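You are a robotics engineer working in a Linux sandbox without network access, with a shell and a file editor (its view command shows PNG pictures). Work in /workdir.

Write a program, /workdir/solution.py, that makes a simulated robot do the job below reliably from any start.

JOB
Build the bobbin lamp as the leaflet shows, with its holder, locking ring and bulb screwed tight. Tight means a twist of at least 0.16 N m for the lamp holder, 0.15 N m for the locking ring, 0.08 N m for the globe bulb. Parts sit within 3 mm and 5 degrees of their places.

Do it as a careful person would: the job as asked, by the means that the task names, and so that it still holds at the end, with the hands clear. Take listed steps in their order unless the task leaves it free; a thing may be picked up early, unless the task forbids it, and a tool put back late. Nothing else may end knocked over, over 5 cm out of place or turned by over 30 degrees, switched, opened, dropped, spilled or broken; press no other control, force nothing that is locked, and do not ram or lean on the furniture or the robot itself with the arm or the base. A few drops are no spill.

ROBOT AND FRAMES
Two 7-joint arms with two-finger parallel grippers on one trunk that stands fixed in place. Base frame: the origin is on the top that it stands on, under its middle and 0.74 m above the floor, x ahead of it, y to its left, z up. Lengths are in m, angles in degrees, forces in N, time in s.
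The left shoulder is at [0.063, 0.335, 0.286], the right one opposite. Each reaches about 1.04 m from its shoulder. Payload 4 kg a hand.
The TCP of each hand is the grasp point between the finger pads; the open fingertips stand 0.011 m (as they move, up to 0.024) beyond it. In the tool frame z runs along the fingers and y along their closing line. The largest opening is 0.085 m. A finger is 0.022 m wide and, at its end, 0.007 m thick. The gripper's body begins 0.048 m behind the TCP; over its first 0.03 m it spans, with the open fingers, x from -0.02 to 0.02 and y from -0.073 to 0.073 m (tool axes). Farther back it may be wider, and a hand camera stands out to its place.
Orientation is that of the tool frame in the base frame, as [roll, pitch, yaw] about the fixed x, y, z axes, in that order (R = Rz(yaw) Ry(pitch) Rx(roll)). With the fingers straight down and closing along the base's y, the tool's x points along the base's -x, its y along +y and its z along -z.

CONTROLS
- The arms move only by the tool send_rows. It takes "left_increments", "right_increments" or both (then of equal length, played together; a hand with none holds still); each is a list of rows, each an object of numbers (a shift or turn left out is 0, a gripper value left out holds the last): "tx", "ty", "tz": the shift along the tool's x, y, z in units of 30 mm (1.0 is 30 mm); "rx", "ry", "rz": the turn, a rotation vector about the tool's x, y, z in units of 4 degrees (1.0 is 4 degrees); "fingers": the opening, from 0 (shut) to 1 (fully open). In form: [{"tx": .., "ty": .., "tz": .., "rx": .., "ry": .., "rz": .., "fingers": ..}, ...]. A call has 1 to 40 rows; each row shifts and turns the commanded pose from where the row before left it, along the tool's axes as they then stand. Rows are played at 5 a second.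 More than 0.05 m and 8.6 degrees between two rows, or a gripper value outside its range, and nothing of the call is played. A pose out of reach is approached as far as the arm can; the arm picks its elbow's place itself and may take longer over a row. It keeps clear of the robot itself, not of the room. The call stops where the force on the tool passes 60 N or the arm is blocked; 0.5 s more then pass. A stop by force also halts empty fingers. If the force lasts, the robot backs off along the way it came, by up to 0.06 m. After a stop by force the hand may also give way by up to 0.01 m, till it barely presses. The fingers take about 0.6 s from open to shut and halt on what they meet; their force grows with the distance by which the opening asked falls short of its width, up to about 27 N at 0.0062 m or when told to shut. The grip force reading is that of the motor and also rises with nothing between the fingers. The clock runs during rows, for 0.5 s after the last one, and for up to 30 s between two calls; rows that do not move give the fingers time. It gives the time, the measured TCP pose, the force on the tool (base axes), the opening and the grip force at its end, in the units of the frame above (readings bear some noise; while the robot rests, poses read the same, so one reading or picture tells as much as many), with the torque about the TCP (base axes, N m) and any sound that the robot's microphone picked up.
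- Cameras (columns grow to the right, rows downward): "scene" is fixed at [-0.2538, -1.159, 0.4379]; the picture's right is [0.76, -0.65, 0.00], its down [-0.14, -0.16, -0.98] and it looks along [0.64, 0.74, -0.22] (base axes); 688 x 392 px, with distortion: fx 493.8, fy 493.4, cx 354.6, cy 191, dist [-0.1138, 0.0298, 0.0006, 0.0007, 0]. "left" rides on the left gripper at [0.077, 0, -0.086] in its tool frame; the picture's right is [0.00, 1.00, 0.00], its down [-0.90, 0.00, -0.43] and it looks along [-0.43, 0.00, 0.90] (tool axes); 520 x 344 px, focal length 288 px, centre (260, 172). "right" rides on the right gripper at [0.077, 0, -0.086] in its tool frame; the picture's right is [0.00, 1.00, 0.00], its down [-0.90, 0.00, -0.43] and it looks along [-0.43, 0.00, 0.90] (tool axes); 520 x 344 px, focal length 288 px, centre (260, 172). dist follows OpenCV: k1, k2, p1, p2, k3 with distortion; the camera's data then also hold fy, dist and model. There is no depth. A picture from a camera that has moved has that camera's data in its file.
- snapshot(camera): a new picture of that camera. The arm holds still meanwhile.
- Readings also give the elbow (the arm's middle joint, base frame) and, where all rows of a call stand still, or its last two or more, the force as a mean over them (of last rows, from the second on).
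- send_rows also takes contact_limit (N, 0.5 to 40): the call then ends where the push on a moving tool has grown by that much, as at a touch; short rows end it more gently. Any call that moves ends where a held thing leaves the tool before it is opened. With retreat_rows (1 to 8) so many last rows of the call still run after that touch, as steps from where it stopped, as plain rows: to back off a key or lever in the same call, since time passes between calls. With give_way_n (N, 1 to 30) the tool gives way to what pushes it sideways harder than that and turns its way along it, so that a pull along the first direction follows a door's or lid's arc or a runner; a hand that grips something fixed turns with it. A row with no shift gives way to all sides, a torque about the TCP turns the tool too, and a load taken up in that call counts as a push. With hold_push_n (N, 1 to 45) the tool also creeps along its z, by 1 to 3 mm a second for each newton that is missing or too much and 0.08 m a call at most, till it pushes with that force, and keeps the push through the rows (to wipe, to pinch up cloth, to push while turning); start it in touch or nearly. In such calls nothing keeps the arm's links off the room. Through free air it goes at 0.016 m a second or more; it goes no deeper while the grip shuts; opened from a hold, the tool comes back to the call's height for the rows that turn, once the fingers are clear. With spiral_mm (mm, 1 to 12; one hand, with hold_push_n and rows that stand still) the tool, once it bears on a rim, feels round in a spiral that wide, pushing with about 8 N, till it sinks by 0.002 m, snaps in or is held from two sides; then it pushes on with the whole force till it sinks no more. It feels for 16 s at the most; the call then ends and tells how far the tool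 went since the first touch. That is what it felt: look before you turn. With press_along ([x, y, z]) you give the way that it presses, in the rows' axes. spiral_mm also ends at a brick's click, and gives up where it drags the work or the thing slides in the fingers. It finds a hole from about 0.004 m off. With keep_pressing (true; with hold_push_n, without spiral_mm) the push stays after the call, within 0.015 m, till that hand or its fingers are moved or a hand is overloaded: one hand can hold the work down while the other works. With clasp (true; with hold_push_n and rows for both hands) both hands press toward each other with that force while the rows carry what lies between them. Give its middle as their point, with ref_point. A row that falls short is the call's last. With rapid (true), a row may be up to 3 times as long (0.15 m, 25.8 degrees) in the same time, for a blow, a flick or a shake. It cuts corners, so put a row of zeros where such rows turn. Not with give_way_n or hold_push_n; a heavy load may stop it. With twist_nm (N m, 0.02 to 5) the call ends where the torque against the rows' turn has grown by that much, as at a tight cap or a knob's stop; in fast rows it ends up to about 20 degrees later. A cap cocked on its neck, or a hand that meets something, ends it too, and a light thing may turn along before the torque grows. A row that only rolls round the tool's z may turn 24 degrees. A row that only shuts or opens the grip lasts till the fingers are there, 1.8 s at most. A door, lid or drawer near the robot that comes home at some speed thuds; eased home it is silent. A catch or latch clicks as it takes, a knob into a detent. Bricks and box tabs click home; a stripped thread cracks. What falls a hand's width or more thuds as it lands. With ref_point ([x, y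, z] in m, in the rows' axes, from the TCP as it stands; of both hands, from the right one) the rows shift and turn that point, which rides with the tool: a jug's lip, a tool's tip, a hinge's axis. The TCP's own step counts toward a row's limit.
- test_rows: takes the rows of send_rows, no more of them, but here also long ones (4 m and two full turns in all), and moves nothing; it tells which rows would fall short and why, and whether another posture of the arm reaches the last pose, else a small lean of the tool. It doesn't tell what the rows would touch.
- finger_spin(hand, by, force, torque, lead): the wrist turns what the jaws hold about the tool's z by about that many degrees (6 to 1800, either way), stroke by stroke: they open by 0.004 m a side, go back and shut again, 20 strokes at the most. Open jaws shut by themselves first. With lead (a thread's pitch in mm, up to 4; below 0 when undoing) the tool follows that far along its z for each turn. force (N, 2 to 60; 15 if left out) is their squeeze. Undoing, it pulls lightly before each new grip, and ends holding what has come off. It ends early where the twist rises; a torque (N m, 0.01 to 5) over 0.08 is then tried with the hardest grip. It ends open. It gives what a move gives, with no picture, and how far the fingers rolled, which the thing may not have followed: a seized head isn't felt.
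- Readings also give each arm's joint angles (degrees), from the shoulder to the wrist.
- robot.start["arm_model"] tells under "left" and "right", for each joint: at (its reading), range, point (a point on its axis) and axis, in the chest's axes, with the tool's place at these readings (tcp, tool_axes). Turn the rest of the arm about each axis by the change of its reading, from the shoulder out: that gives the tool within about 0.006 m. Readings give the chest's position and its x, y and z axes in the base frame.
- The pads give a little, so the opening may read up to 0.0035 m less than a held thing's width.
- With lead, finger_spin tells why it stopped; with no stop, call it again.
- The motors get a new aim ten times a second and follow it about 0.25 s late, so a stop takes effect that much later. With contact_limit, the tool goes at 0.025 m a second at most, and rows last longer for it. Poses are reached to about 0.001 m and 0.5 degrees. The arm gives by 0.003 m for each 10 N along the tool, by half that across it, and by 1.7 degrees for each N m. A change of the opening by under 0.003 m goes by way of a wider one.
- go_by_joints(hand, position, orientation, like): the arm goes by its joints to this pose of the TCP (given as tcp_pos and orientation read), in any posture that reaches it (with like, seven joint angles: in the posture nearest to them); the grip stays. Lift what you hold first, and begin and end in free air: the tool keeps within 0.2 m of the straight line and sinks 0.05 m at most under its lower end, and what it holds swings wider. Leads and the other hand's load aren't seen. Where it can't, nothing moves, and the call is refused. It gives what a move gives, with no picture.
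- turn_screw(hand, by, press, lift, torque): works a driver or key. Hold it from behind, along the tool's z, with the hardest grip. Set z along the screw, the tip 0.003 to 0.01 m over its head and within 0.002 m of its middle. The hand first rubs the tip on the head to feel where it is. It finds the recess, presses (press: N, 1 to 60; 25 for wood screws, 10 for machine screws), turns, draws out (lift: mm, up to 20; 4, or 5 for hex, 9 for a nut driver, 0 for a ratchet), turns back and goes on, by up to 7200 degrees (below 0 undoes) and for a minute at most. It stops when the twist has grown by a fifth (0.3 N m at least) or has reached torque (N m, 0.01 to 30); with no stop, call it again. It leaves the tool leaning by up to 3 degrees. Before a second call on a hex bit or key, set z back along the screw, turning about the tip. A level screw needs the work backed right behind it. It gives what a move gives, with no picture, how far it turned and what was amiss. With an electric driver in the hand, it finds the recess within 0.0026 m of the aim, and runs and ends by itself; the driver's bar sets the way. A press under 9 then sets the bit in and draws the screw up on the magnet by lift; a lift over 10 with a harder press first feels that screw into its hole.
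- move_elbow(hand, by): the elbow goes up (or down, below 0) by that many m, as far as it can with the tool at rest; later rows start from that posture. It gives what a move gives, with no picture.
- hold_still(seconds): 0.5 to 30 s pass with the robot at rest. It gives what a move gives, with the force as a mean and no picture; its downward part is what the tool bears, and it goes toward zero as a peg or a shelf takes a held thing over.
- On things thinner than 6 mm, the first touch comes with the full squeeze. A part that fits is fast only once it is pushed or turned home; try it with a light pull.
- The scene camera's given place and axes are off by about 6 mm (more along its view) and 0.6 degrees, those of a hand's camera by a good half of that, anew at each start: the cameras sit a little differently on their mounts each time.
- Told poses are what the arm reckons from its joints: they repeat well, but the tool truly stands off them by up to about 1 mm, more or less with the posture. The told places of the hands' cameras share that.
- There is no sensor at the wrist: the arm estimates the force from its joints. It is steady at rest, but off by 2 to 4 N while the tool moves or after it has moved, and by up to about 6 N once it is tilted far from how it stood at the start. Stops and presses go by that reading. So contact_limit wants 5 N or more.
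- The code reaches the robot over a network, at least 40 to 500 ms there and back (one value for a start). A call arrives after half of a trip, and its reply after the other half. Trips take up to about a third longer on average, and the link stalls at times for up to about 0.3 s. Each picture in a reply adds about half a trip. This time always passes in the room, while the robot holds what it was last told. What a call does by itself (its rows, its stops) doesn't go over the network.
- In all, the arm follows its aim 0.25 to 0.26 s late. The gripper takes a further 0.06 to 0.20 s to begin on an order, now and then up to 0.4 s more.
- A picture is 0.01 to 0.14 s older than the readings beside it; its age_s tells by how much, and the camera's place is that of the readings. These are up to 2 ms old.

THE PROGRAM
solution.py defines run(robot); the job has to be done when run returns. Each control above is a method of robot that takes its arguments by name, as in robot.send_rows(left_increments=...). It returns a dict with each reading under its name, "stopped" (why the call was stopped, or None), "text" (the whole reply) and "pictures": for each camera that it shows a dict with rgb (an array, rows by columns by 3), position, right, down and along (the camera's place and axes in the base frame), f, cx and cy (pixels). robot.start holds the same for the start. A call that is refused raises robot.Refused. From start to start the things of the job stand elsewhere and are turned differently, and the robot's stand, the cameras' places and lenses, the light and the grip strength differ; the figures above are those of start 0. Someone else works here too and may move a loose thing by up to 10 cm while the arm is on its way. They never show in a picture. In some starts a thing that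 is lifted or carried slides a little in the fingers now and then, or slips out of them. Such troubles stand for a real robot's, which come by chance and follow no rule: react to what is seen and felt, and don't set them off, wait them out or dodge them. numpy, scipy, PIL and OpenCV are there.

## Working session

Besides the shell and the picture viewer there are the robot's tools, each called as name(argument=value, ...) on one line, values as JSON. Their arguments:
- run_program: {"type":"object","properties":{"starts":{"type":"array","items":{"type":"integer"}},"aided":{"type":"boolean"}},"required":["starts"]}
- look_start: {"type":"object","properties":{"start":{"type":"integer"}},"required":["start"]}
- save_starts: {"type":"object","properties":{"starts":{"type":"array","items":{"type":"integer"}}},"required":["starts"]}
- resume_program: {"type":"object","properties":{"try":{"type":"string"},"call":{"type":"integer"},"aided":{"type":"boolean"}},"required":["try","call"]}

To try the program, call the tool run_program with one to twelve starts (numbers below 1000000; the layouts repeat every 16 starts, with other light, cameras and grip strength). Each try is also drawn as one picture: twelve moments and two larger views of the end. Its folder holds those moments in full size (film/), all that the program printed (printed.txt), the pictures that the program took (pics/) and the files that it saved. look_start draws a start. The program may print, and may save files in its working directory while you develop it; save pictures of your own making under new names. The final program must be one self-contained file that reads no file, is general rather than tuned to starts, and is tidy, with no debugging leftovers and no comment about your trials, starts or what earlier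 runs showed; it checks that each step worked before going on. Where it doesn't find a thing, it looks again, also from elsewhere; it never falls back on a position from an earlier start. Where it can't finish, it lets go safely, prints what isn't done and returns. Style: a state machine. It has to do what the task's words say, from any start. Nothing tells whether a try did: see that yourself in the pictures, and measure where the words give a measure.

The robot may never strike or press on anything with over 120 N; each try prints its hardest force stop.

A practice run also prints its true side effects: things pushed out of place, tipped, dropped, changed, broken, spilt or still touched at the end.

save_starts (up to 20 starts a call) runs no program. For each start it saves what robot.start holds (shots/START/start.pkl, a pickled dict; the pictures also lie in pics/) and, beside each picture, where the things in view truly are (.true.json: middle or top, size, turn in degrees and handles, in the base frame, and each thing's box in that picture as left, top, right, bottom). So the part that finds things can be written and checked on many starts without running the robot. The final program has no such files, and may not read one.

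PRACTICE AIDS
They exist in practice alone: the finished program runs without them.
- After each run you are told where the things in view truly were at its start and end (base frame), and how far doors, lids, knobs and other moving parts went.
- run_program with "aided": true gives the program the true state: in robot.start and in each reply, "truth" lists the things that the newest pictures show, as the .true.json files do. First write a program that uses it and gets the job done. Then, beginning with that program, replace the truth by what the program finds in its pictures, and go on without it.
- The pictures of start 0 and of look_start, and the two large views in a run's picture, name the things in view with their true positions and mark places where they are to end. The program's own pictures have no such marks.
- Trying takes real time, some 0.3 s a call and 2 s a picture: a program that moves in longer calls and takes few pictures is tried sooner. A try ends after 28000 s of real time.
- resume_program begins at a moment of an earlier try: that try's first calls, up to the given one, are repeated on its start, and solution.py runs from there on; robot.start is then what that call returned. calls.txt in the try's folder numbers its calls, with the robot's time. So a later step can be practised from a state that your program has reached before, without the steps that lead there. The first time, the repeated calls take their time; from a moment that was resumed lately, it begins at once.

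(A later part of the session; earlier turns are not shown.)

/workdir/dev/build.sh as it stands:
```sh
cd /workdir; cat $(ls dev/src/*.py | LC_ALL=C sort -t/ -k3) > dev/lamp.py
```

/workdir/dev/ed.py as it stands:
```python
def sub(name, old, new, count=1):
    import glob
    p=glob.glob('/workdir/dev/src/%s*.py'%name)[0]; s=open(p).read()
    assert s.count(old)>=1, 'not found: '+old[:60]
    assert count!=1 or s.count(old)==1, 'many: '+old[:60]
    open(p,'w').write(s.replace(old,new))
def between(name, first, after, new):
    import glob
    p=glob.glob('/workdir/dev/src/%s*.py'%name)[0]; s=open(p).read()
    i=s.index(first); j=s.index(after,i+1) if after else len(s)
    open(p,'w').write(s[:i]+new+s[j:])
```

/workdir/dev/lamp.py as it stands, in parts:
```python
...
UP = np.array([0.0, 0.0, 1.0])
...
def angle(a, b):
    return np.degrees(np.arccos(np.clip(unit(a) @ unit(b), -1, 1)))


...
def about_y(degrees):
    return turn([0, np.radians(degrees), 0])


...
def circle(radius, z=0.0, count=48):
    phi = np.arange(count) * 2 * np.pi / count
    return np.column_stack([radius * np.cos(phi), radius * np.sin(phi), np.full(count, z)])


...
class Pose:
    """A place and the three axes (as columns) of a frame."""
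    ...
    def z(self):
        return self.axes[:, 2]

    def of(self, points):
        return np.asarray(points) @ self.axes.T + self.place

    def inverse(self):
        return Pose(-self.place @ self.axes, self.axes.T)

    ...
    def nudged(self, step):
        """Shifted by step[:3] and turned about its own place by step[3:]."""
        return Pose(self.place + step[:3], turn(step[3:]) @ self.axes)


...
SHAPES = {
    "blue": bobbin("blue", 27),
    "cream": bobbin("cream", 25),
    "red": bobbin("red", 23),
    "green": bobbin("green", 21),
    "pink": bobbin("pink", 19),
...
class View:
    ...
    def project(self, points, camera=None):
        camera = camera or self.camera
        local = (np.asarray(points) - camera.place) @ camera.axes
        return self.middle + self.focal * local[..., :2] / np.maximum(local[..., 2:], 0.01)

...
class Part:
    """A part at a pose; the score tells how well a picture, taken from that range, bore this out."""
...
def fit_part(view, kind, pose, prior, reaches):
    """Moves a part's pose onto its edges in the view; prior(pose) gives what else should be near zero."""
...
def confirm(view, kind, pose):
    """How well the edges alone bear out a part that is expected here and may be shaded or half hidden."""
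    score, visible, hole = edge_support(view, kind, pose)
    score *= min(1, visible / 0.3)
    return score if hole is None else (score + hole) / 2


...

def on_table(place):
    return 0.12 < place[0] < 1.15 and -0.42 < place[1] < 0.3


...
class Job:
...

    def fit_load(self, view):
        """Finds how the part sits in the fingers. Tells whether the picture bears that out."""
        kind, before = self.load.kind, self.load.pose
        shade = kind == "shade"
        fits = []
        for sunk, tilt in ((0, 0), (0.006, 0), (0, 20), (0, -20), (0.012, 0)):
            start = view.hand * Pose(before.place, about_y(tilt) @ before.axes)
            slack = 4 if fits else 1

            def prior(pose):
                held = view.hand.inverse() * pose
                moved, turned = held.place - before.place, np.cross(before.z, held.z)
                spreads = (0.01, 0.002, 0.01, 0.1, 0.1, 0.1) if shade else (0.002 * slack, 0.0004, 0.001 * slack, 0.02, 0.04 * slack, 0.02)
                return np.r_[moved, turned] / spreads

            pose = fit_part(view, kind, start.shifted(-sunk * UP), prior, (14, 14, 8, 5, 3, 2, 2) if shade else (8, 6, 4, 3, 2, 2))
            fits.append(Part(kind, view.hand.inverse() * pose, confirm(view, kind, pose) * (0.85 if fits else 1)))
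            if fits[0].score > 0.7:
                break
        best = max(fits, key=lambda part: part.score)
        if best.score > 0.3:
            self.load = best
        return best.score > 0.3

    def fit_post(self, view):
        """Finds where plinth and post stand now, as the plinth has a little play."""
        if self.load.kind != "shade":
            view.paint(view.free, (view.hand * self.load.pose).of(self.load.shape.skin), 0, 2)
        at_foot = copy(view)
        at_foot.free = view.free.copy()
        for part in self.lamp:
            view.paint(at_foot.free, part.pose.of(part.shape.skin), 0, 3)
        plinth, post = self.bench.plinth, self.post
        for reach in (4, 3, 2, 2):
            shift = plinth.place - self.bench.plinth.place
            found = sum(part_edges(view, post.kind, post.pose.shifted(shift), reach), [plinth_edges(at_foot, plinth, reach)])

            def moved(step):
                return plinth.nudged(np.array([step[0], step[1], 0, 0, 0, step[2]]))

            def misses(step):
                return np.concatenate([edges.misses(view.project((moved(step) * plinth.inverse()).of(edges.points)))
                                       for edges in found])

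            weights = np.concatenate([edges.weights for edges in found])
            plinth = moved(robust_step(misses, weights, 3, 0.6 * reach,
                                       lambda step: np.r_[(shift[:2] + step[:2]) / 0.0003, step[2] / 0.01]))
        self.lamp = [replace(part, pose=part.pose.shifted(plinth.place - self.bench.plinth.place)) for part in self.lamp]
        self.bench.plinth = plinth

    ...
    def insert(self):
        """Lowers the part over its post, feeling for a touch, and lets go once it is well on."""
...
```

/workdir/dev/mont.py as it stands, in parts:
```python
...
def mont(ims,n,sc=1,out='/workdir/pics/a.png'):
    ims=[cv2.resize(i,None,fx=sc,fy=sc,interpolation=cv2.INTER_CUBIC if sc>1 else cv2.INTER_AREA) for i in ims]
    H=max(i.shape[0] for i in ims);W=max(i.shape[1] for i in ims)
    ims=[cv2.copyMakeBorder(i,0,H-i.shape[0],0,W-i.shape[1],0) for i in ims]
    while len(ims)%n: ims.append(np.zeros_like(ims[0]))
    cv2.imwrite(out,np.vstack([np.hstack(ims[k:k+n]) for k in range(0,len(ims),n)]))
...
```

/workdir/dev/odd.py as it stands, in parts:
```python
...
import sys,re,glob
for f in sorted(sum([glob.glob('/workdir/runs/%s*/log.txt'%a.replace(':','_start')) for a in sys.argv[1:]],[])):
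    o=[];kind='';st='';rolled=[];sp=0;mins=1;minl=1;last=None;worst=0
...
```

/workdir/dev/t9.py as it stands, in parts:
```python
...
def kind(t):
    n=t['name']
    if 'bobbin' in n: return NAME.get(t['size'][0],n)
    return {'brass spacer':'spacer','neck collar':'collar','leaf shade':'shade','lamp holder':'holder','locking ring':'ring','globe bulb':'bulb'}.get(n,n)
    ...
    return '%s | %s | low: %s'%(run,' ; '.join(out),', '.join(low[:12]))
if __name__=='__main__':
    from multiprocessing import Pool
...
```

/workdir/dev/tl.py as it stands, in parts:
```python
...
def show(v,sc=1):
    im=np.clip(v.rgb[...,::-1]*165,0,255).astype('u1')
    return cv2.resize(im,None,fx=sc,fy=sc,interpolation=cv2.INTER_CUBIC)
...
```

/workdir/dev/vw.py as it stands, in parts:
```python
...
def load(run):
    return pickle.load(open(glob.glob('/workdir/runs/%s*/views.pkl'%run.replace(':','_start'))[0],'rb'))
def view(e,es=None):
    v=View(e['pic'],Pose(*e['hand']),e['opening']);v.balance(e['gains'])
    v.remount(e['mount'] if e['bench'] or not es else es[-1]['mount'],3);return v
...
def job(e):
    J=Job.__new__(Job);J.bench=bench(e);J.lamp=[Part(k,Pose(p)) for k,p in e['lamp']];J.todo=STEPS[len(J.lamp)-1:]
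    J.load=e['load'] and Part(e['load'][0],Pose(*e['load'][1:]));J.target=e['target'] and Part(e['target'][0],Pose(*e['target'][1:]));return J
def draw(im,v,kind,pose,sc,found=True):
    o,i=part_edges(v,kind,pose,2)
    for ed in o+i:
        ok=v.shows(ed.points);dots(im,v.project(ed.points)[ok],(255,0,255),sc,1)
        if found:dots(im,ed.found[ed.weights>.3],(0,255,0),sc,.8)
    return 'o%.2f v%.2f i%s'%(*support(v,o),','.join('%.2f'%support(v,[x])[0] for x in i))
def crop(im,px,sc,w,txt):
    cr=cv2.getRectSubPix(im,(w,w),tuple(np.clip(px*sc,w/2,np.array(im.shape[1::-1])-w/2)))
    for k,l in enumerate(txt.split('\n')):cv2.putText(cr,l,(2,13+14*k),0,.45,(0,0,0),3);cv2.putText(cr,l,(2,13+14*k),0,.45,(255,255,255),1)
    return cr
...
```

View /workdir/pics/a.png

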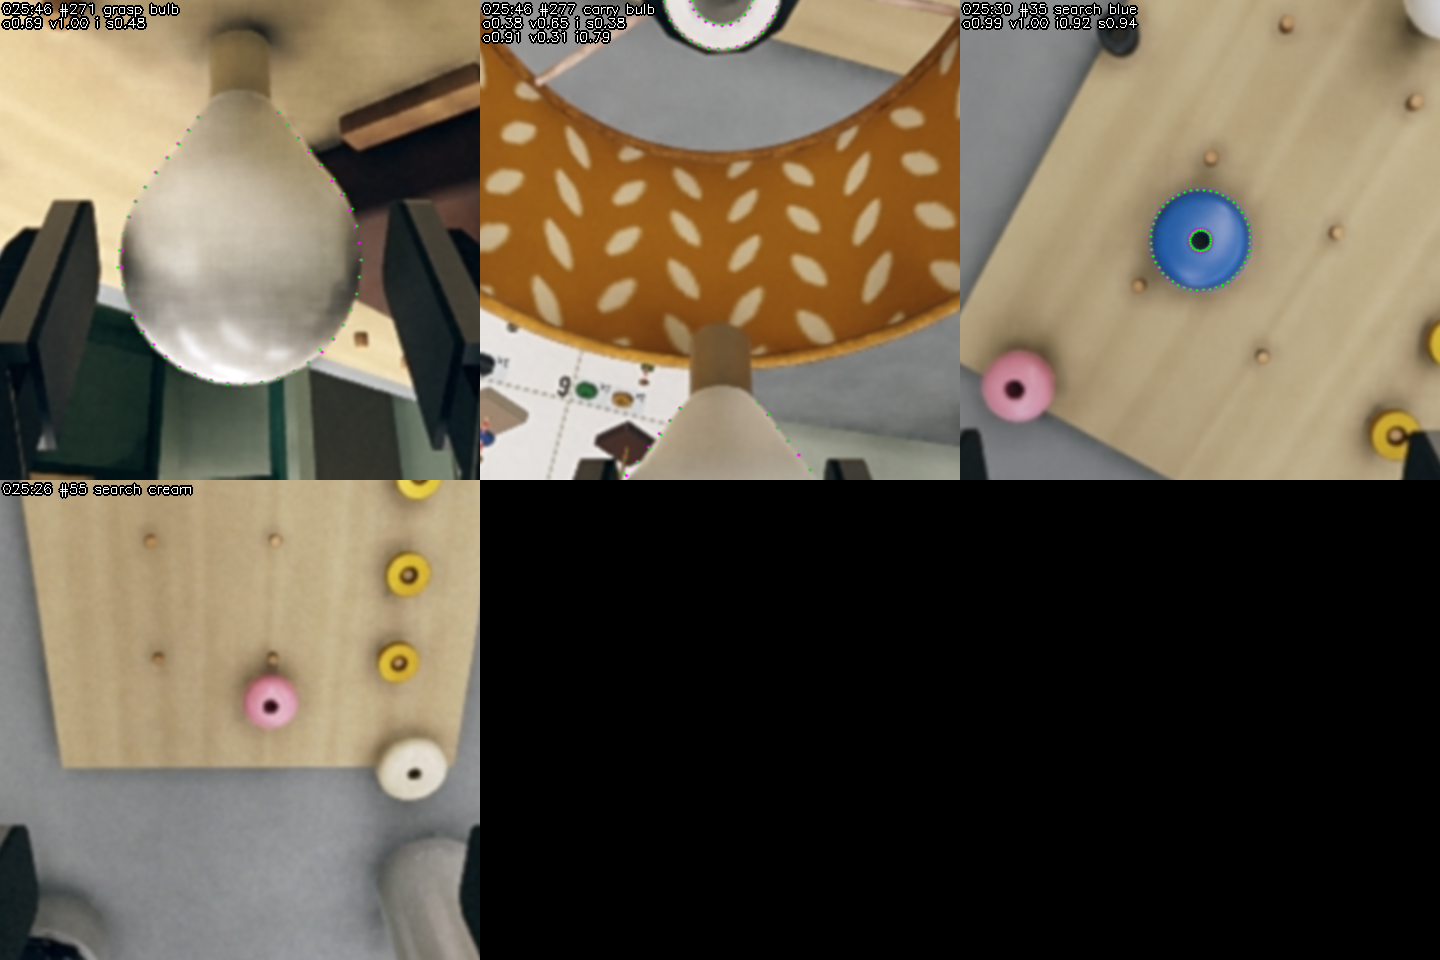

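```bash
cd /workdir/dev && cat > t18.py <<'EOF'
from t9 import *
import lamp
ims=[]
for run in sys.argv[1:]:
    for e in load(run):
        if e['state']!='carry' or e['kind']!='bulb': continue
        t=[t for t in e['truth'] if kind(t)=='bulb'][0];o=[]
        for tone in (None,'brass'):
            SHAPES['bulb'].tones[1]=tone
            v=view(e);J=job(e);J.fit_load(v);P=v.hand*J.load.pose
            o.append('%s s%.2f err%s tilt %.0f/%d tip%s'%(tone,J.load.score,((P.of([0,0,-.015])-t['centre'])*1e3).round(1),angle(P.z,UP),t['tilt'],((P.of([0,0,-.0525])-t['centre'])*1e3).round(1)[:2]))
            if run in('025:46','025:30'): im=show(v,2);draw(im,v,'bulb',P,2);ims.append(crop(im,v.project(P.of([0,0,-.015])),2,440,run+str(tone)))
        print(run,'a%.0f'%-np.degrees(np.arctan2(J.load.pose.z[0],-J.load.pose.z[2])),' | '.join(o))
mont(ims,4,1)
EOF
python t18.py 025:5 025:20 025:25 025:26 025:28 025:30 025:31 025:38 025:44 025:45 025:46 025:47 022:16 022:19 022:27 022:29
```

```text
025:5 a-9 None s0.90 err[ 0.9 -0.5  1.4] tilt 1/0 tip[ 1.5 -0.6] | brass s0.90 err[ 0.9 -0.5  1.4] tilt 1/0 tip[ 1.5 -0.6]
025:20 a1 None s0.86 err[ 1.  -0.9  1.5] tilt 0/0 tip[ 1.3 -1. ] | brass s0.70 err[ 1.4 -0.9  1.5] tilt 1/0 tip[ 2.3 -0.9]
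025:25 a-10 None s0.92 err[-1.1  0.8  1.3] tilt 0/0 tip[-1.   1.1] | brass s0.92 err[-1.2  0.8  1.2] tilt 0/0 tip[-1.4  0.9]
025:26 a-9 None s0.90 err[-0.1 -0.7  1.8] tilt 1/0 tip[ 0.5 -0.5] | brass s0.90 err[-0.1 -0.7  1.8] tilt 1/0 tip[ 0.5 -0.5]
025:28 a19 None s0.83 err[0.2 0.6 1.7] tilt 1/0 tip[0.4 0.9] | brass s0.74 err[ 0.4 -0.   1.6] tilt 1/0 tip[ 0.8 -0.7]
025:30 a29 None s0.51 err[0.3 0.7 2.6] tilt 1/0 tip[-0.   0.1] | brass s0.65 err[0.1 1.  2.5] tilt 1/0 tip[-0.4  1.6]
025:31 a-0 None s0.92 err[0.3 1.1 1.2] tilt 0/0 tip[0.3 1.1] | brass s0.76 err[0.4 1.  1.4] tilt 0/0 tip[0.3 1. ]
025:38 a1 None s0.84 err[-0.1  0.5  1.6] tilt 0/0 tip[0.  0.4] | brass s0.77 err[0.1 0.4 1.5] tilt 1/0 tip[0.9 0.2]
025:44 a19 None s0.85 err[1.5 0.8 1.3] tilt 1/1 tip[1.1 1.8] | brass s0.66 err[1.6 0.1 1.2] tilt 1/1 tip[ 1.4 -0.5]
025:45 a9 None s0.80 err[-0.1 -0.1  0.9] tilt 0/0 tip[-0.1 -0.4] | brass s0.70 err[-0.2  0.   0.9] tilt 0/0 tip[-0.3  0.2]
025:46 a27 None s0.33 err[-2.2  6.2 -3.2] tilt 3/2 tip[-3.3  8.1] | brass s0.48 err[-1.9  5.6 -2.8] tilt 3/2 tip[-2.9  7.7]
025:47 a2 None s0.86 err[0.3 0.2 0.9] tilt 0/0 tip[0.5 0.3] | brass s0.76 err[0.5 0.3 0.8] tilt 2/0 tip[1.7 0.9]
022:16 a39 None s0.45 err[-0.1 -0.8  2.1] tilt 0/0 tip[-0.  -0.9] | brass s0.59 err[-0.1 -0.4  2.1] tilt 1/0 tip[-0.   0.4]
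022:19 a29 None s0.41 err[ 0.  -0.9  1.8] tilt 1/1 tip[ 0.4 -1.2] | brass s0.57 err[-0.1 -0.5  1.8] tilt 1/1 tip[-0.   0.2]
022:27 a39 None s0.52 err[0.2 0.4 1.5] tilt 1/0 tip[-0.1  0.2] | brass s0.72 err[0.1 0.7 1.4] tilt 1/0 tip[-0.4  1. ]
022:29 a10 None s0.87 err[0.2 0.6 2.1] tilt 1/0 tip[0.2 1.2] | brass s0.78 err[ 0.3 -0.   1.9] tilt 0/0 tip[ 0.5 -0.2]
```

View /workdir/pics/a.png

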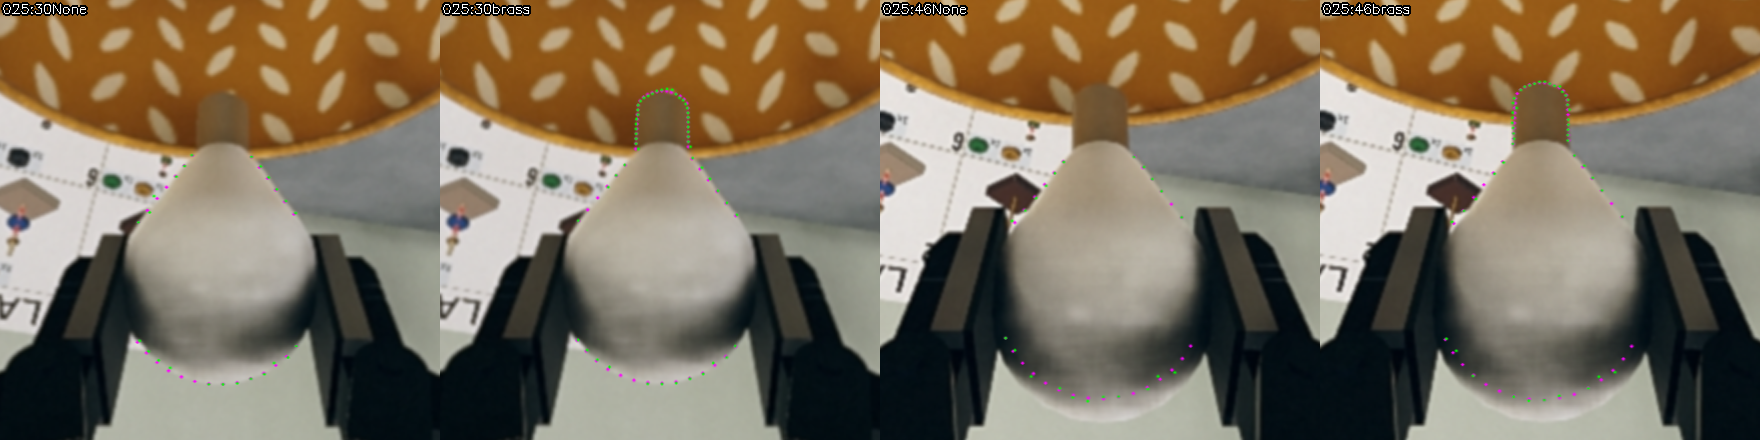

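```bash
cd /workdir/dev && cat > t19.py <<'EOF'
# in-hand slides: truth minus the estimate made at the grasp, in the tool frame; and the error after fit_load
from t9 import *
def one(run):
    out=[];n=0;errs=[]
    for e in load(run):
        if e['state']!='carry': continue
        k=e['kind'];ts=[t for t in e['truth'] if kind(t)==k and t['centre'][2]>.19]
        if not ts: continue
        t=ts[0];v=view(e);J=job(e);c=[0,0,-.015 if k=='bulb' else 0]
        d=(t['centre']-(v.hand*J.load.pose).of(c))@v.hand.axes*1e3;t0=angle((v.hand*J.load.pose).z,UP);a=-np.degrees(np.arctan2(J.load.pose.z[0],-J.load.pose.z[2]))
        ok=J.fit_load(v);P=v.hand*J.load.pose;r=(t['centre']-P.of(c))@v.hand.axes*1e3;errs.append(np.linalg.norm(r))
        if np.linalg.norm(d)>4 or np.linalg.norm(r)>3.5 or t['tilt']>7 or J.load.score<.5:
            out.append('%s #%d %s a%.0f slide%s tilt %.0f>%d | left%s tilt %.0f s%.2f'%(run,e['n'],k,a,d.round(0),t0,t['tilt'],r.round(0),angle(P.z,UP),J.load.score))
    return out,errs
if __name__=='__main__':
    from multiprocessing import Pool
    runs=[f.split('/')[-1].replace('_start',':') for a in sys.argv[1:] for f in sorted(glob.glob('/workdir/runs/'+a.replace(':','_start')+'*'))]
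    E=[]
    for o,e in Pool(2).imap(one,runs):
        E+=e
        if o: print('\n'.join(o))
    print(len(E),np.mean(E).round(2))
EOF
python t19.py 025 022; awk '/CARRY bulb/{f=1} f' ../runs/025_start46/calls.txt | head -0; python - <<'EOF'
import sys; sys.path.insert(0,'/workdir/dev')
from t9 import *
for e in load('025:46'):
    if e['kind']=='bulb': print(e['n'],e['state'],[(t['centre'],t['tilt']) for t in e['truth'] if kind(t)=='bulb'],e['load'] and e['load'][1].round(4),e['hand'][0].round(4),e['hand'][1][:,0].round(2),e['opening'])
EOF
```

```text
025:26 #245 shade a-30 slide[3. 0. 3.] tilt 0>0 | left[ 1.  0. -0.] tilt 1 s0.84
025:30 #250 shade a-40 slide[2. 3. 2.] tilt 0>1 | left[0. 2. 2.] tilt 1 s0.81
025:46 #234 shade a-40 slide[3. 2. 2.] tilt 0>1 | left[-0.  1. -0.] tilt 1 s0.74
025:46 #277 bulb a30 slide[-2.  0. -5.] tilt 0>2 | left[ 4. -1. -6.] tilt 3 s0.33
022:16 #278 bulb a40 slide[ 2. -0.  2.] tilt 0>0 | left[ 1. -0.  2.] tilt 0 s0.45
022:18 #64 cream a30 slide[ 1. -1.  1.] tilt 0>0 | left[ 5. -1. -4.] tilt 1 s0.50
022:19 #280 bulb a30 slide[ 1. -1.  2.] tilt 0>1 | left[ 0. -0.  2.] tilt 1 s0.41
022:21 #238 shade a-30 slide[ 4. -1.  2.] tilt 0>1 | left[ 0. -0. -0.] tilt 1 s0.83
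022:25 #251 shade a-51 slide[-5.  2.  4.] tilt 0>2 | left[-1. -0.  2.] tilt 3 s0.80
022:25 #260 shade a-51 slide[-3.  2.  2.] tilt 0>1 | left[-2.  0.  1.] tilt 1 s0.76
022:25 #269 shade a-51 slide[-5.  2.  7.] tilt 1>3 | left[ 1. -0.  2.] tilt 3 s0.75
022:29 #213 holder a87 slide[2. 1. 4.] tilt 0>5 | left[1. 0. 1.] tilt 6 s0.61
022:29 #247 shade a-20 slide[4. 1. 1.] tilt 0>1 | left[ 4. -1. -3.] tilt 3 s0.56
326 1.51
267 approach [([0.466, -0.171, 0.05], 0)] None [ 0.4304 -0.1508  0.1843] [-0.82  0.47 -0.34] 0.0568
269 close_in [([0.466, -0.171, 0.05], 0)] None [ 0.451  -0.1589  0.1107] [-0.67  0.56 -0.5 ] 0.0568
271 grasp [([0.466, -0.171, 0.05], 0)] None [ 0.4607 -0.1672  0.0782] [-0.67  0.56 -0.5 ] 0.0568
277 carry [([0.569, -0.11, 0.347], 2)] [0.     0.     0.0142] [ 0.5708 -0.1159  0.3689] [ 0.23 -0.83 -0.5 ] 0.042
289 check [([0.58, -0.151, 0.263], 0)] None [ 0.5786 -0.1499  0.3456] [ 0.93 -0.38 -0.01] 0.0644
```

```bash
cd /workdir/dev && cat > t20.py <<'EOF'
# robustness of fit_load to made-up slides
from t9 import *
import time
def one(run):
    rng=np.random.default_rng(int(run[-2:].strip(':')));out=[]
    for e in load(run):
        if e['state']!='carry': continue
        k=e['kind'];ts=[t for t in e['truth'] if kind(t)==k and t['centre'][2]>.19]
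        if not ts: continue
        t=ts[0];v=view(e);c=[0,0,-.015 if k=='bulb' else 0]
        for size in (0,.006,.011):
            J=job(e);ph=rng.uniform(0,7);L=J.load.pose
            J.load.pose=Pose(L.place+size*np.array([np.cos(ph),0,np.sin(ph)]),about_y(rng.normal()*size*(300 if k=='shade' else 900))@L.axes)
            t0=time.time();ok=J.fit_load(v);P=v.hand*J.load.pose
            out.append((k if k in('spacer','collar','ring','bulb','holder','shade','cream') else 'bob',size,ok,np.linalg.norm(t['centre']-P.of(c))*1e3,abs(angle(P.z,UP)-t['tilt']),time.time()-t0,J.load.score))
    return out
if __name__=='__main__':
    from multiprocessing import Pool
    runs=[f.split('/')[-1].replace('_start',':') for a in sys.argv[1:] for f in sorted(glob.glob('/workdir/runs/'+a.replace(':','_start')+'*'))]
    g={}
    for r in sum(Pool(2).map(one,runs),[]): g.setdefault(r[0],{}).setdefault(r[1],[]).append(r[2:])
    for k in sorted(g):
        o=[]
        for s in g[k]:
            a=np.array(g[k][s]);bad=(a[:,1]>3.3)|(a[:,2]>7);o.append('%d: n%d unseen %d wrong %d (s<=%.2f) t%.1f'%(s*1e3,len(a),(a[:,0]==0).sum(),(bad&(a[:,0]==1)).sum(),a[bad,4].max(initial=0),a[:,3].mean()))
        print('%7s'%k,' | '.join(o))
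EOF
python t20.py 025 022:18 022:29 022:19 022:16
```

```text
    bob 0: n65 unseen 0 wrong 0 (s<=0.00) t0.0 | 6: n65 unseen 1 wrong 22 (s<=1.00) t0.0 | 11: n65 unseen 21 wrong 14 (s<=1.00) t0.1
   bulb 0: n16 unseen 0 wrong 1 (s<=0.33) t0.0 | 6: n16 unseen 2 wrong 3 (s<=1.00) t0.0 | 11: n16 unseen 7 wrong 5 (s<=1.00) t0.0
 collar 0: n16 unseen 0 wrong 0 (s<=0.00) t0.0 | 6: n16 unseen 2 wrong 11 (s<=1.00) t0.0 | 11: n16 unseen 4 wrong 11 (s<=1.00) t0.0
  cream 0: n16 unseen 0 wrong 1 (s<=0.50) t0.0 | 6: n16 unseen 2 wrong 5 (s<=1.00) t0.1 | 11: n16 unseen 3 wrong 6 (s<=1.00) t0.0
 holder 0: n16 unseen 0 wrong 0 (s<=0.00) t0.0 | 6: n16 unseen 0 wrong 5 (s<=0.67) t0.1 | 11: n16 unseen 4 wrong 6 (s<=1.00) t0.1
   ring 0: n16 unseen 0 wrong 0 (s<=0.00) t0.0 | 6: n16 unseen 0 wrong 4 (s<=0.64) t0.0 | 11: n16 unseen 2 wrong 5 (s<=1.00) t0.1
  shade 0: n16 unseen 0 wrong 1 (s<=0.56) t0.0 | 6: n16 unseen 0 wrong 3 (s<=0.62) t0.0 | 11: n16 unseen 0 wrong 4 (s<=0.73) t0.1
 spacer 0: n64 unseen 0 wrong 0 (s<=0.00) t0.0 | 6: n64 unseen 3 wrong 35 (s<=1.00) t0.1 | 11: n64 unseen 12 wrong 24 (s<=1.00) t0.1
```

```bash
cd /workdir/dev && sed -i 's/a\[bad,4\].max(initial=0)/a[bad\&(a[:,0]==1),4].max(initial=0)/' t20.py && python - <<'EOF'
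from ed import *
between('i_job','    def fit_load(self, view):','    def fit_post','''    def fit_load(self, view):
        """Finds how the part sits in the fingers. Tells whether the picture bears that out."""
        best = fit_held(view, self.load.kind, self.load.pose)
        if best.score < 0.8:
            rival = max((fit_held(view, best.kind, self.load.pose.nudged(slide)) for slide in SLIDES), key=lambda part: part.score)
            best = rival if rival.score > best.score + 0.05 else best
        if best.score > 0.3:
            self.load = best
        return best.score > 0.3

''')
sub('f_parts','def on_table(place):','''# How a held part may have slid or turned between the pads.
SLIDES = ([np.array([x, 0, z, 0, 0, 0]) for x, z, _ in np.vstack([circle(0.005, count=6), circle(0.011, count=12)])]
          + [np.array([0, 0, 0, 0, tilt, 0]) for tilt in (-0.35, 0.35)])


def fit_held(view, kind, guess):
    """A part in the fingers, fitted from a guess of its pose in the tool's frame."""
    shade = kind == "shade"
    spreads = (0.01, 0.002, 0.01, 0.1, 0.1, 0.1) if shade else (0.002, 0.0004, 0.001, 0.02, 0.04, 0.02)
    for reaches in ((14, 14, 8, 5) if shade else (8, 6, 4), (3, 2, 2)):

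        def prior(pose):
            held = view.hand.inverse() * pose
            return np.r_[held.place - guess.place, np.cross(guess.z, held.z)] / spreads

        guess = view.hand.inverse() * fit_part(view, kind, view.hand * guess, prior, reaches)
    return Part(kind, guess, confirm(view, kind, view.hand * guess))


def on_table(place):''')
EOF
sh build.sh; python t20.py 025 022:18 022:29 022:19 022:16; python t19.py 025 022 | grep -v "shade a-51"
```

```text
    bob 0: n65 unseen 0 wrong 0 (s<=0.00) t0.1 | 6: n65 unseen 0 wrong 1 (s<=0.75) t0.1 | 11: n65 unseen 0 wrong 1 (s<=0.68) t0.2
   bulb 0: n16 unseen 0 wrong 2 (s<=0.62) t0.1 | 6: n16 unseen 0 wrong 2 (s<=0.57) t0.1 | 11: n16 unseen 0 wrong 3 (s<=0.95) t0.2
 collar 0: n16 unseen 0 wrong 0 (s<=0.00) t0.1 | 6: n16 unseen 0 wrong 6 (s<=0.89) t0.2 | 11: n16 unseen 0 wrong 4 (s<=0.83) t0.2
  cream 0: n16 unseen 0 wrong 1 (s<=0.78) t0.2 | 6: n16 unseen 0 wrong 7 (s<=0.76) t0.2 | 11: n16 unseen 0 wrong 5 (s<=0.72) t0.2
 holder 0: n16 unseen 0 wrong 0 (s<=0.00) t0.2 | 6: n16 unseen 0 wrong 0 (s<=0.00) t0.3 | 11: n16 unseen 0 wrong 7 (s<=0.80) t0.3
   ring 0: n16 unseen 0 wrong 0 (s<=0.00) t0.0 | 6: n16 unseen 0 wrong 0 (s<=0.00) t0.2 | 11: n16 unseen 0 wrong 1 (s<=0.62) t0.3
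  shade 0: n16 unseen 0 wrong 0 (s<=0.00) t0.3 | 6: n16 unseen 0 wrong 0 (s<=0.00) t0.3 | 11: n16 unseen 0 wrong 0 (s<=0.00) t0.4
 spacer 0: n64 unseen 0 wrong 5 (s<=0.93) t0.2 | 6: n64 unseen 0 wrong 19 (s<=0.92) t0.3 | 11: n64 unseen 0 wrong 7 (s<=0.95) t0.3
025:20 #46 spacer a0 slide[-1. -1.  0.] tilt 0>2 | left[ 2. -1. -3.] tilt 5 s0.90
025:26 #46 spacer a0 slide[ 1. -1.  0.] tilt 0>1 | left[ 4. -0. -3.] tilt 4 s0.87
025:26 #245 shade a-30 slide[3. 0. 3.] tilt 0>0 | left[ 1.  0. -0.] tilt 1 s0.82
025:30 #100 spacer a0 slide[ 2.  1. -0.] tilt 0>1 | left[ 5.  1. -4.] tilt 6 s0.90
025:30 #250 shade a-40 slide[2. 3. 2.] tilt 0>1 | left[0. 2. 2.] tilt 1 s0.82
025:30 #293 bulb a30 slide[3. 1. 1.] tilt 0>0 | left[-1.  1.  5.] tilt 1 s0.62
025:38 #64 cream a-0 slide[-0.  2.  0.] tilt 0>1 | left[-2.  1.  3.] tilt 1 s0.78
025:46 #234 shade a-40 slide[3. 2. 2.] tilt 0>1 | left[-0.  1. -0.] tilt 1 s0.73
025:46 #277 bulb a30 slide[-2.  0. -5.] tilt 0>2 | left[ 1. -1.  1.] tilt 0 s0.55
022:16 #83 spacer a0 slide[ 1. -1. -0.] tilt 0>2 | left[ 3. -1. -2.] tilt 5 s0.93
022:16 #278 bulb a40 slide[ 2. -0.  2.] tilt 0>0 | left[ 1. -0.  2.] tilt 4 s0.48
022:19 #280 bulb a30 slide[ 1. -1.  2.] tilt 0>1 | left[-2.  0.  4.] tilt 4 s0.40
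022:20 #64 cream a-10 slide[-1. -1.  1.] tilt 0>0 | left[-3. -1.  3.] tilt 2 s0.70
022:21 #238 shade a-30 slide[ 4. -1.  2.] tilt 0>1 | left[ 0. -0. -0.] tilt 1 s0.83
022:22 #46 spacer a0 slide[ 0. -1.  0.] tilt 0>1 | left[ 4. -1. -5.] tilt 6 s0.80
022:23 #46 spacer a-0 slide[ 0.  1. -0.] tilt 0>0 | left[ 3.  1. -4.] tilt 6 s0.90
022:25 #82 spacer a0 slide[ 1.  2. -0.] tilt 0>0 | left[ 4.  1. -4.] tilt 6 s0.85
022:26 #46 spacer a0 slide[ 0. -1. -0.] tilt 0>1 | left[ 3. -0. -4.] tilt 6 s0.87
022:29 #87 spacer a0 slide[1. 2. 1.] tilt 0>2 | left[ 3.  1. -3.] tilt 6 s0.90
022:29 #213 holder a87 slide[2. 1. 4.] tilt 0>5 | left[2. 0. 0.] tilt 5 s0.63
022:29 #247 shade a-20 slide[4. 1. 1.] tilt 0>1 | left[0. 0. 0.] tilt 2 s0.91
326 1.66
```

```bash
cd /workdir/dev && python - <<'EOF'
from ed import *
between('f_parts','def fit_held(','def on_table','''def fit_held(view, kind, guess):
    """A part in the fingers, fitted from a guess of its pose in the tool's frame."""
    shade = kind == "shade"
    spreads = (0.01, 0.002, 0.01, 0.1, 0.1, 0.1) if shade else (0.002, 0.0004, 0.001, 0.02, 0.04, 0.02)

    def prior(pose):
        held = view.hand.inverse() * pose
        return np.r_[held.place - guess.place, np.cross(guess.z, held.z)] / spreads

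    pose = fit_part(view, kind, view.hand * guess, prior, (14, 14, 8, 5, 3, 2, 2) if shade else (8, 6, 4, 3, 2, 2))
    return Part(kind, view.hand.inverse() * pose, confirm(view, kind, pose))


''')
sub('i_job','''        if best.score < 0.8:
            rival = max((fit_held(view, best.kind, self.load.pose.nudged(slide)) for slide in SLIDES), key=lambda part: part.score)
            best = rival if rival.score > best.score + 0.05 else best
''','''        if best.score < 0.75:
            rivals = [fit_held(view, best.kind, self.load.pose.nudged(slide)) for slide in SLIDES]
            rival = max(rivals, key=lambda part: part.score)
            best = rival if rival.score > 1.3 * best.score else best
''')
EOF
sh build.sh; python t20.py 025 022:18 022:29 022:19 022:16; python t19.py 025 022 | grep -v "shade a-51"
```

```text
    bob 0: n65 unseen 0 wrong 0 (s<=0.00) t0.0 | 6: n65 unseen 0 wrong 16 (s<=0.84) t0.1 | 11: n65 unseen 0 wrong 12 (s<=0.82) t0.2
   bulb 0: n16 unseen 0 wrong 0 (s<=0.00) t0.1 | 6: n16 unseen 0 wrong 3 (s<=0.51) t0.1 | 11: n16 unseen 0 wrong 6 (s<=0.91) t0.2
 collar 0: n16 unseen 0 wrong 0 (s<=0.00) t0.1 | 6: n16 unseen 0 wrong 8 (s<=0.87) t0.2 | 11: n16 unseen 0 wrong 5 (s<=0.75) t0.2
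  cream 0: n16 unseen 0 wrong 0 (s<=0.00) t0.2 | 6: n16 unseen 0 wrong 6 (s<=0.67) t0.2 | 11: n16 unseen 0 wrong 4 (s<=0.63) t0.2
 holder 0: n16 unseen 0 wrong 0 (s<=0.00) t0.2 | 6: n16 unseen 0 wrong 5 (s<=0.67) t0.3 | 11: n16 unseen 0 wrong 7 (s<=0.78) t0.3
   ring 0: n16 unseen 0 wrong 0 (s<=0.00) t0.0 | 6: n16 unseen 0 wrong 0 (s<=0.00) t0.2 | 11: n16 unseen 0 wrong 2 (s<=0.77) t0.4
  shade 0: n16 unseen 0 wrong 0 (s<=0.00) t0.1 | 6: n16 unseen 0 wrong 0 (s<=0.00) t0.2 | 11: n16 unseen 0 wrong 2 (s<=0.73) t0.3
 spacer 0: n64 unseen 0 wrong 0 (s<=0.00) t0.1 | 6: n64 unseen 0 wrong 26 (s<=0.93) t0.3 | 11: n64 unseen 0 wrong 18 (s<=0.94) t0.3
025:26 #245 shade a-30 slide[3. 0. 3.] tilt 0>0 | left[ 1.  0. -0.] tilt 1 s0.84
025:30 #250 shade a-40 slide[2. 3. 2.] tilt 0>1 | left[0. 2. 2.] tilt 1 s0.81
025:46 #234 shade a-40 slide[3. 2. 2.] tilt 0>1 | left[-0.  1. -0.] tilt 1 s0.74
025:46 #277 bulb a30 slide[-2.  0. -5.] tilt 0>2 | left[ 1. -1.  1.] tilt 1 s0.48
022:16 #278 bulb a40 slide[ 2. -0.  2.] tilt 0>0 | left[ 1. -0.  2.] tilt 0 s0.45
022:19 #280 bulb a30 slide[ 1. -1.  2.] tilt 0>1 | left[ 0. -0.  2.] tilt 1 s0.41
022:21 #238 shade a-30 slide[ 4. -1.  2.] tilt 0>1 | left[ 0. -0. -0.] tilt 1 s0.83
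022:29 #213 holder a87 slide[2. 1. 4.] tilt 0>5 | left[1. 0. 1.] tilt 6 s0.61
022:29 #247 shade a-20 slide[4. 1. 1.] tilt 0>1 | left[0. 0. 0.] tilt 2 s0.91
326 1.47
```

```bash
cd /workdir && ls dev dev/src && wc -l dev/src/*.py && cat dev/build.sh dev/dbg.sh
```

```text
dev:
base0.py
base1.py
build.sh
cstat.py
data.py
dbg.sh
debug.py
drops.py
ed.py
exp_top.py
ins.py
lamp.py
lamp_025.py
mkres.py
mont.py
odd.py
proto.py
src
t1.py
t10.py
t11.py
t12.py
t13.py
t14.py
t15.py
t16.py
t17.py
t18.py
t19.py
t2.py
t20.py
t3.py
t4.py
t5.py
t6.py
t7.py
t8.py
t9.py
tl.py
vw.py
x1.py

dev/src:
a_core.py
b1_kit.py
b2_hand.py
c_view.py
d_bench.py
e_scene.py
f_parts.py
g_arm.py
h_plan.py
i_job.py
   92 dev/src/a_core.py
   54 dev/src/b1_kit.py
   22 dev/src/b2_hand.py
  170 dev/src/c_view.py
   94 dev/src/d_bench.py
  113 dev/src/e_scene.py
  294 dev/src/f_parts.py
  125 dev/src/g_arm.py
  249 dev/src/h_plan.py
  529 dev/src/i_job.py
 1742 total
cd /workdir; cat $(ls dev/src/*.py | LC_ALL=C sort -t/ -k3) > dev/lamp.py
cd /workdir; sh dev/build.sh; cat dev/lamp.py dev/debug.py $1 > solution.py; python -c "import solution" && rm -f log.txt
```

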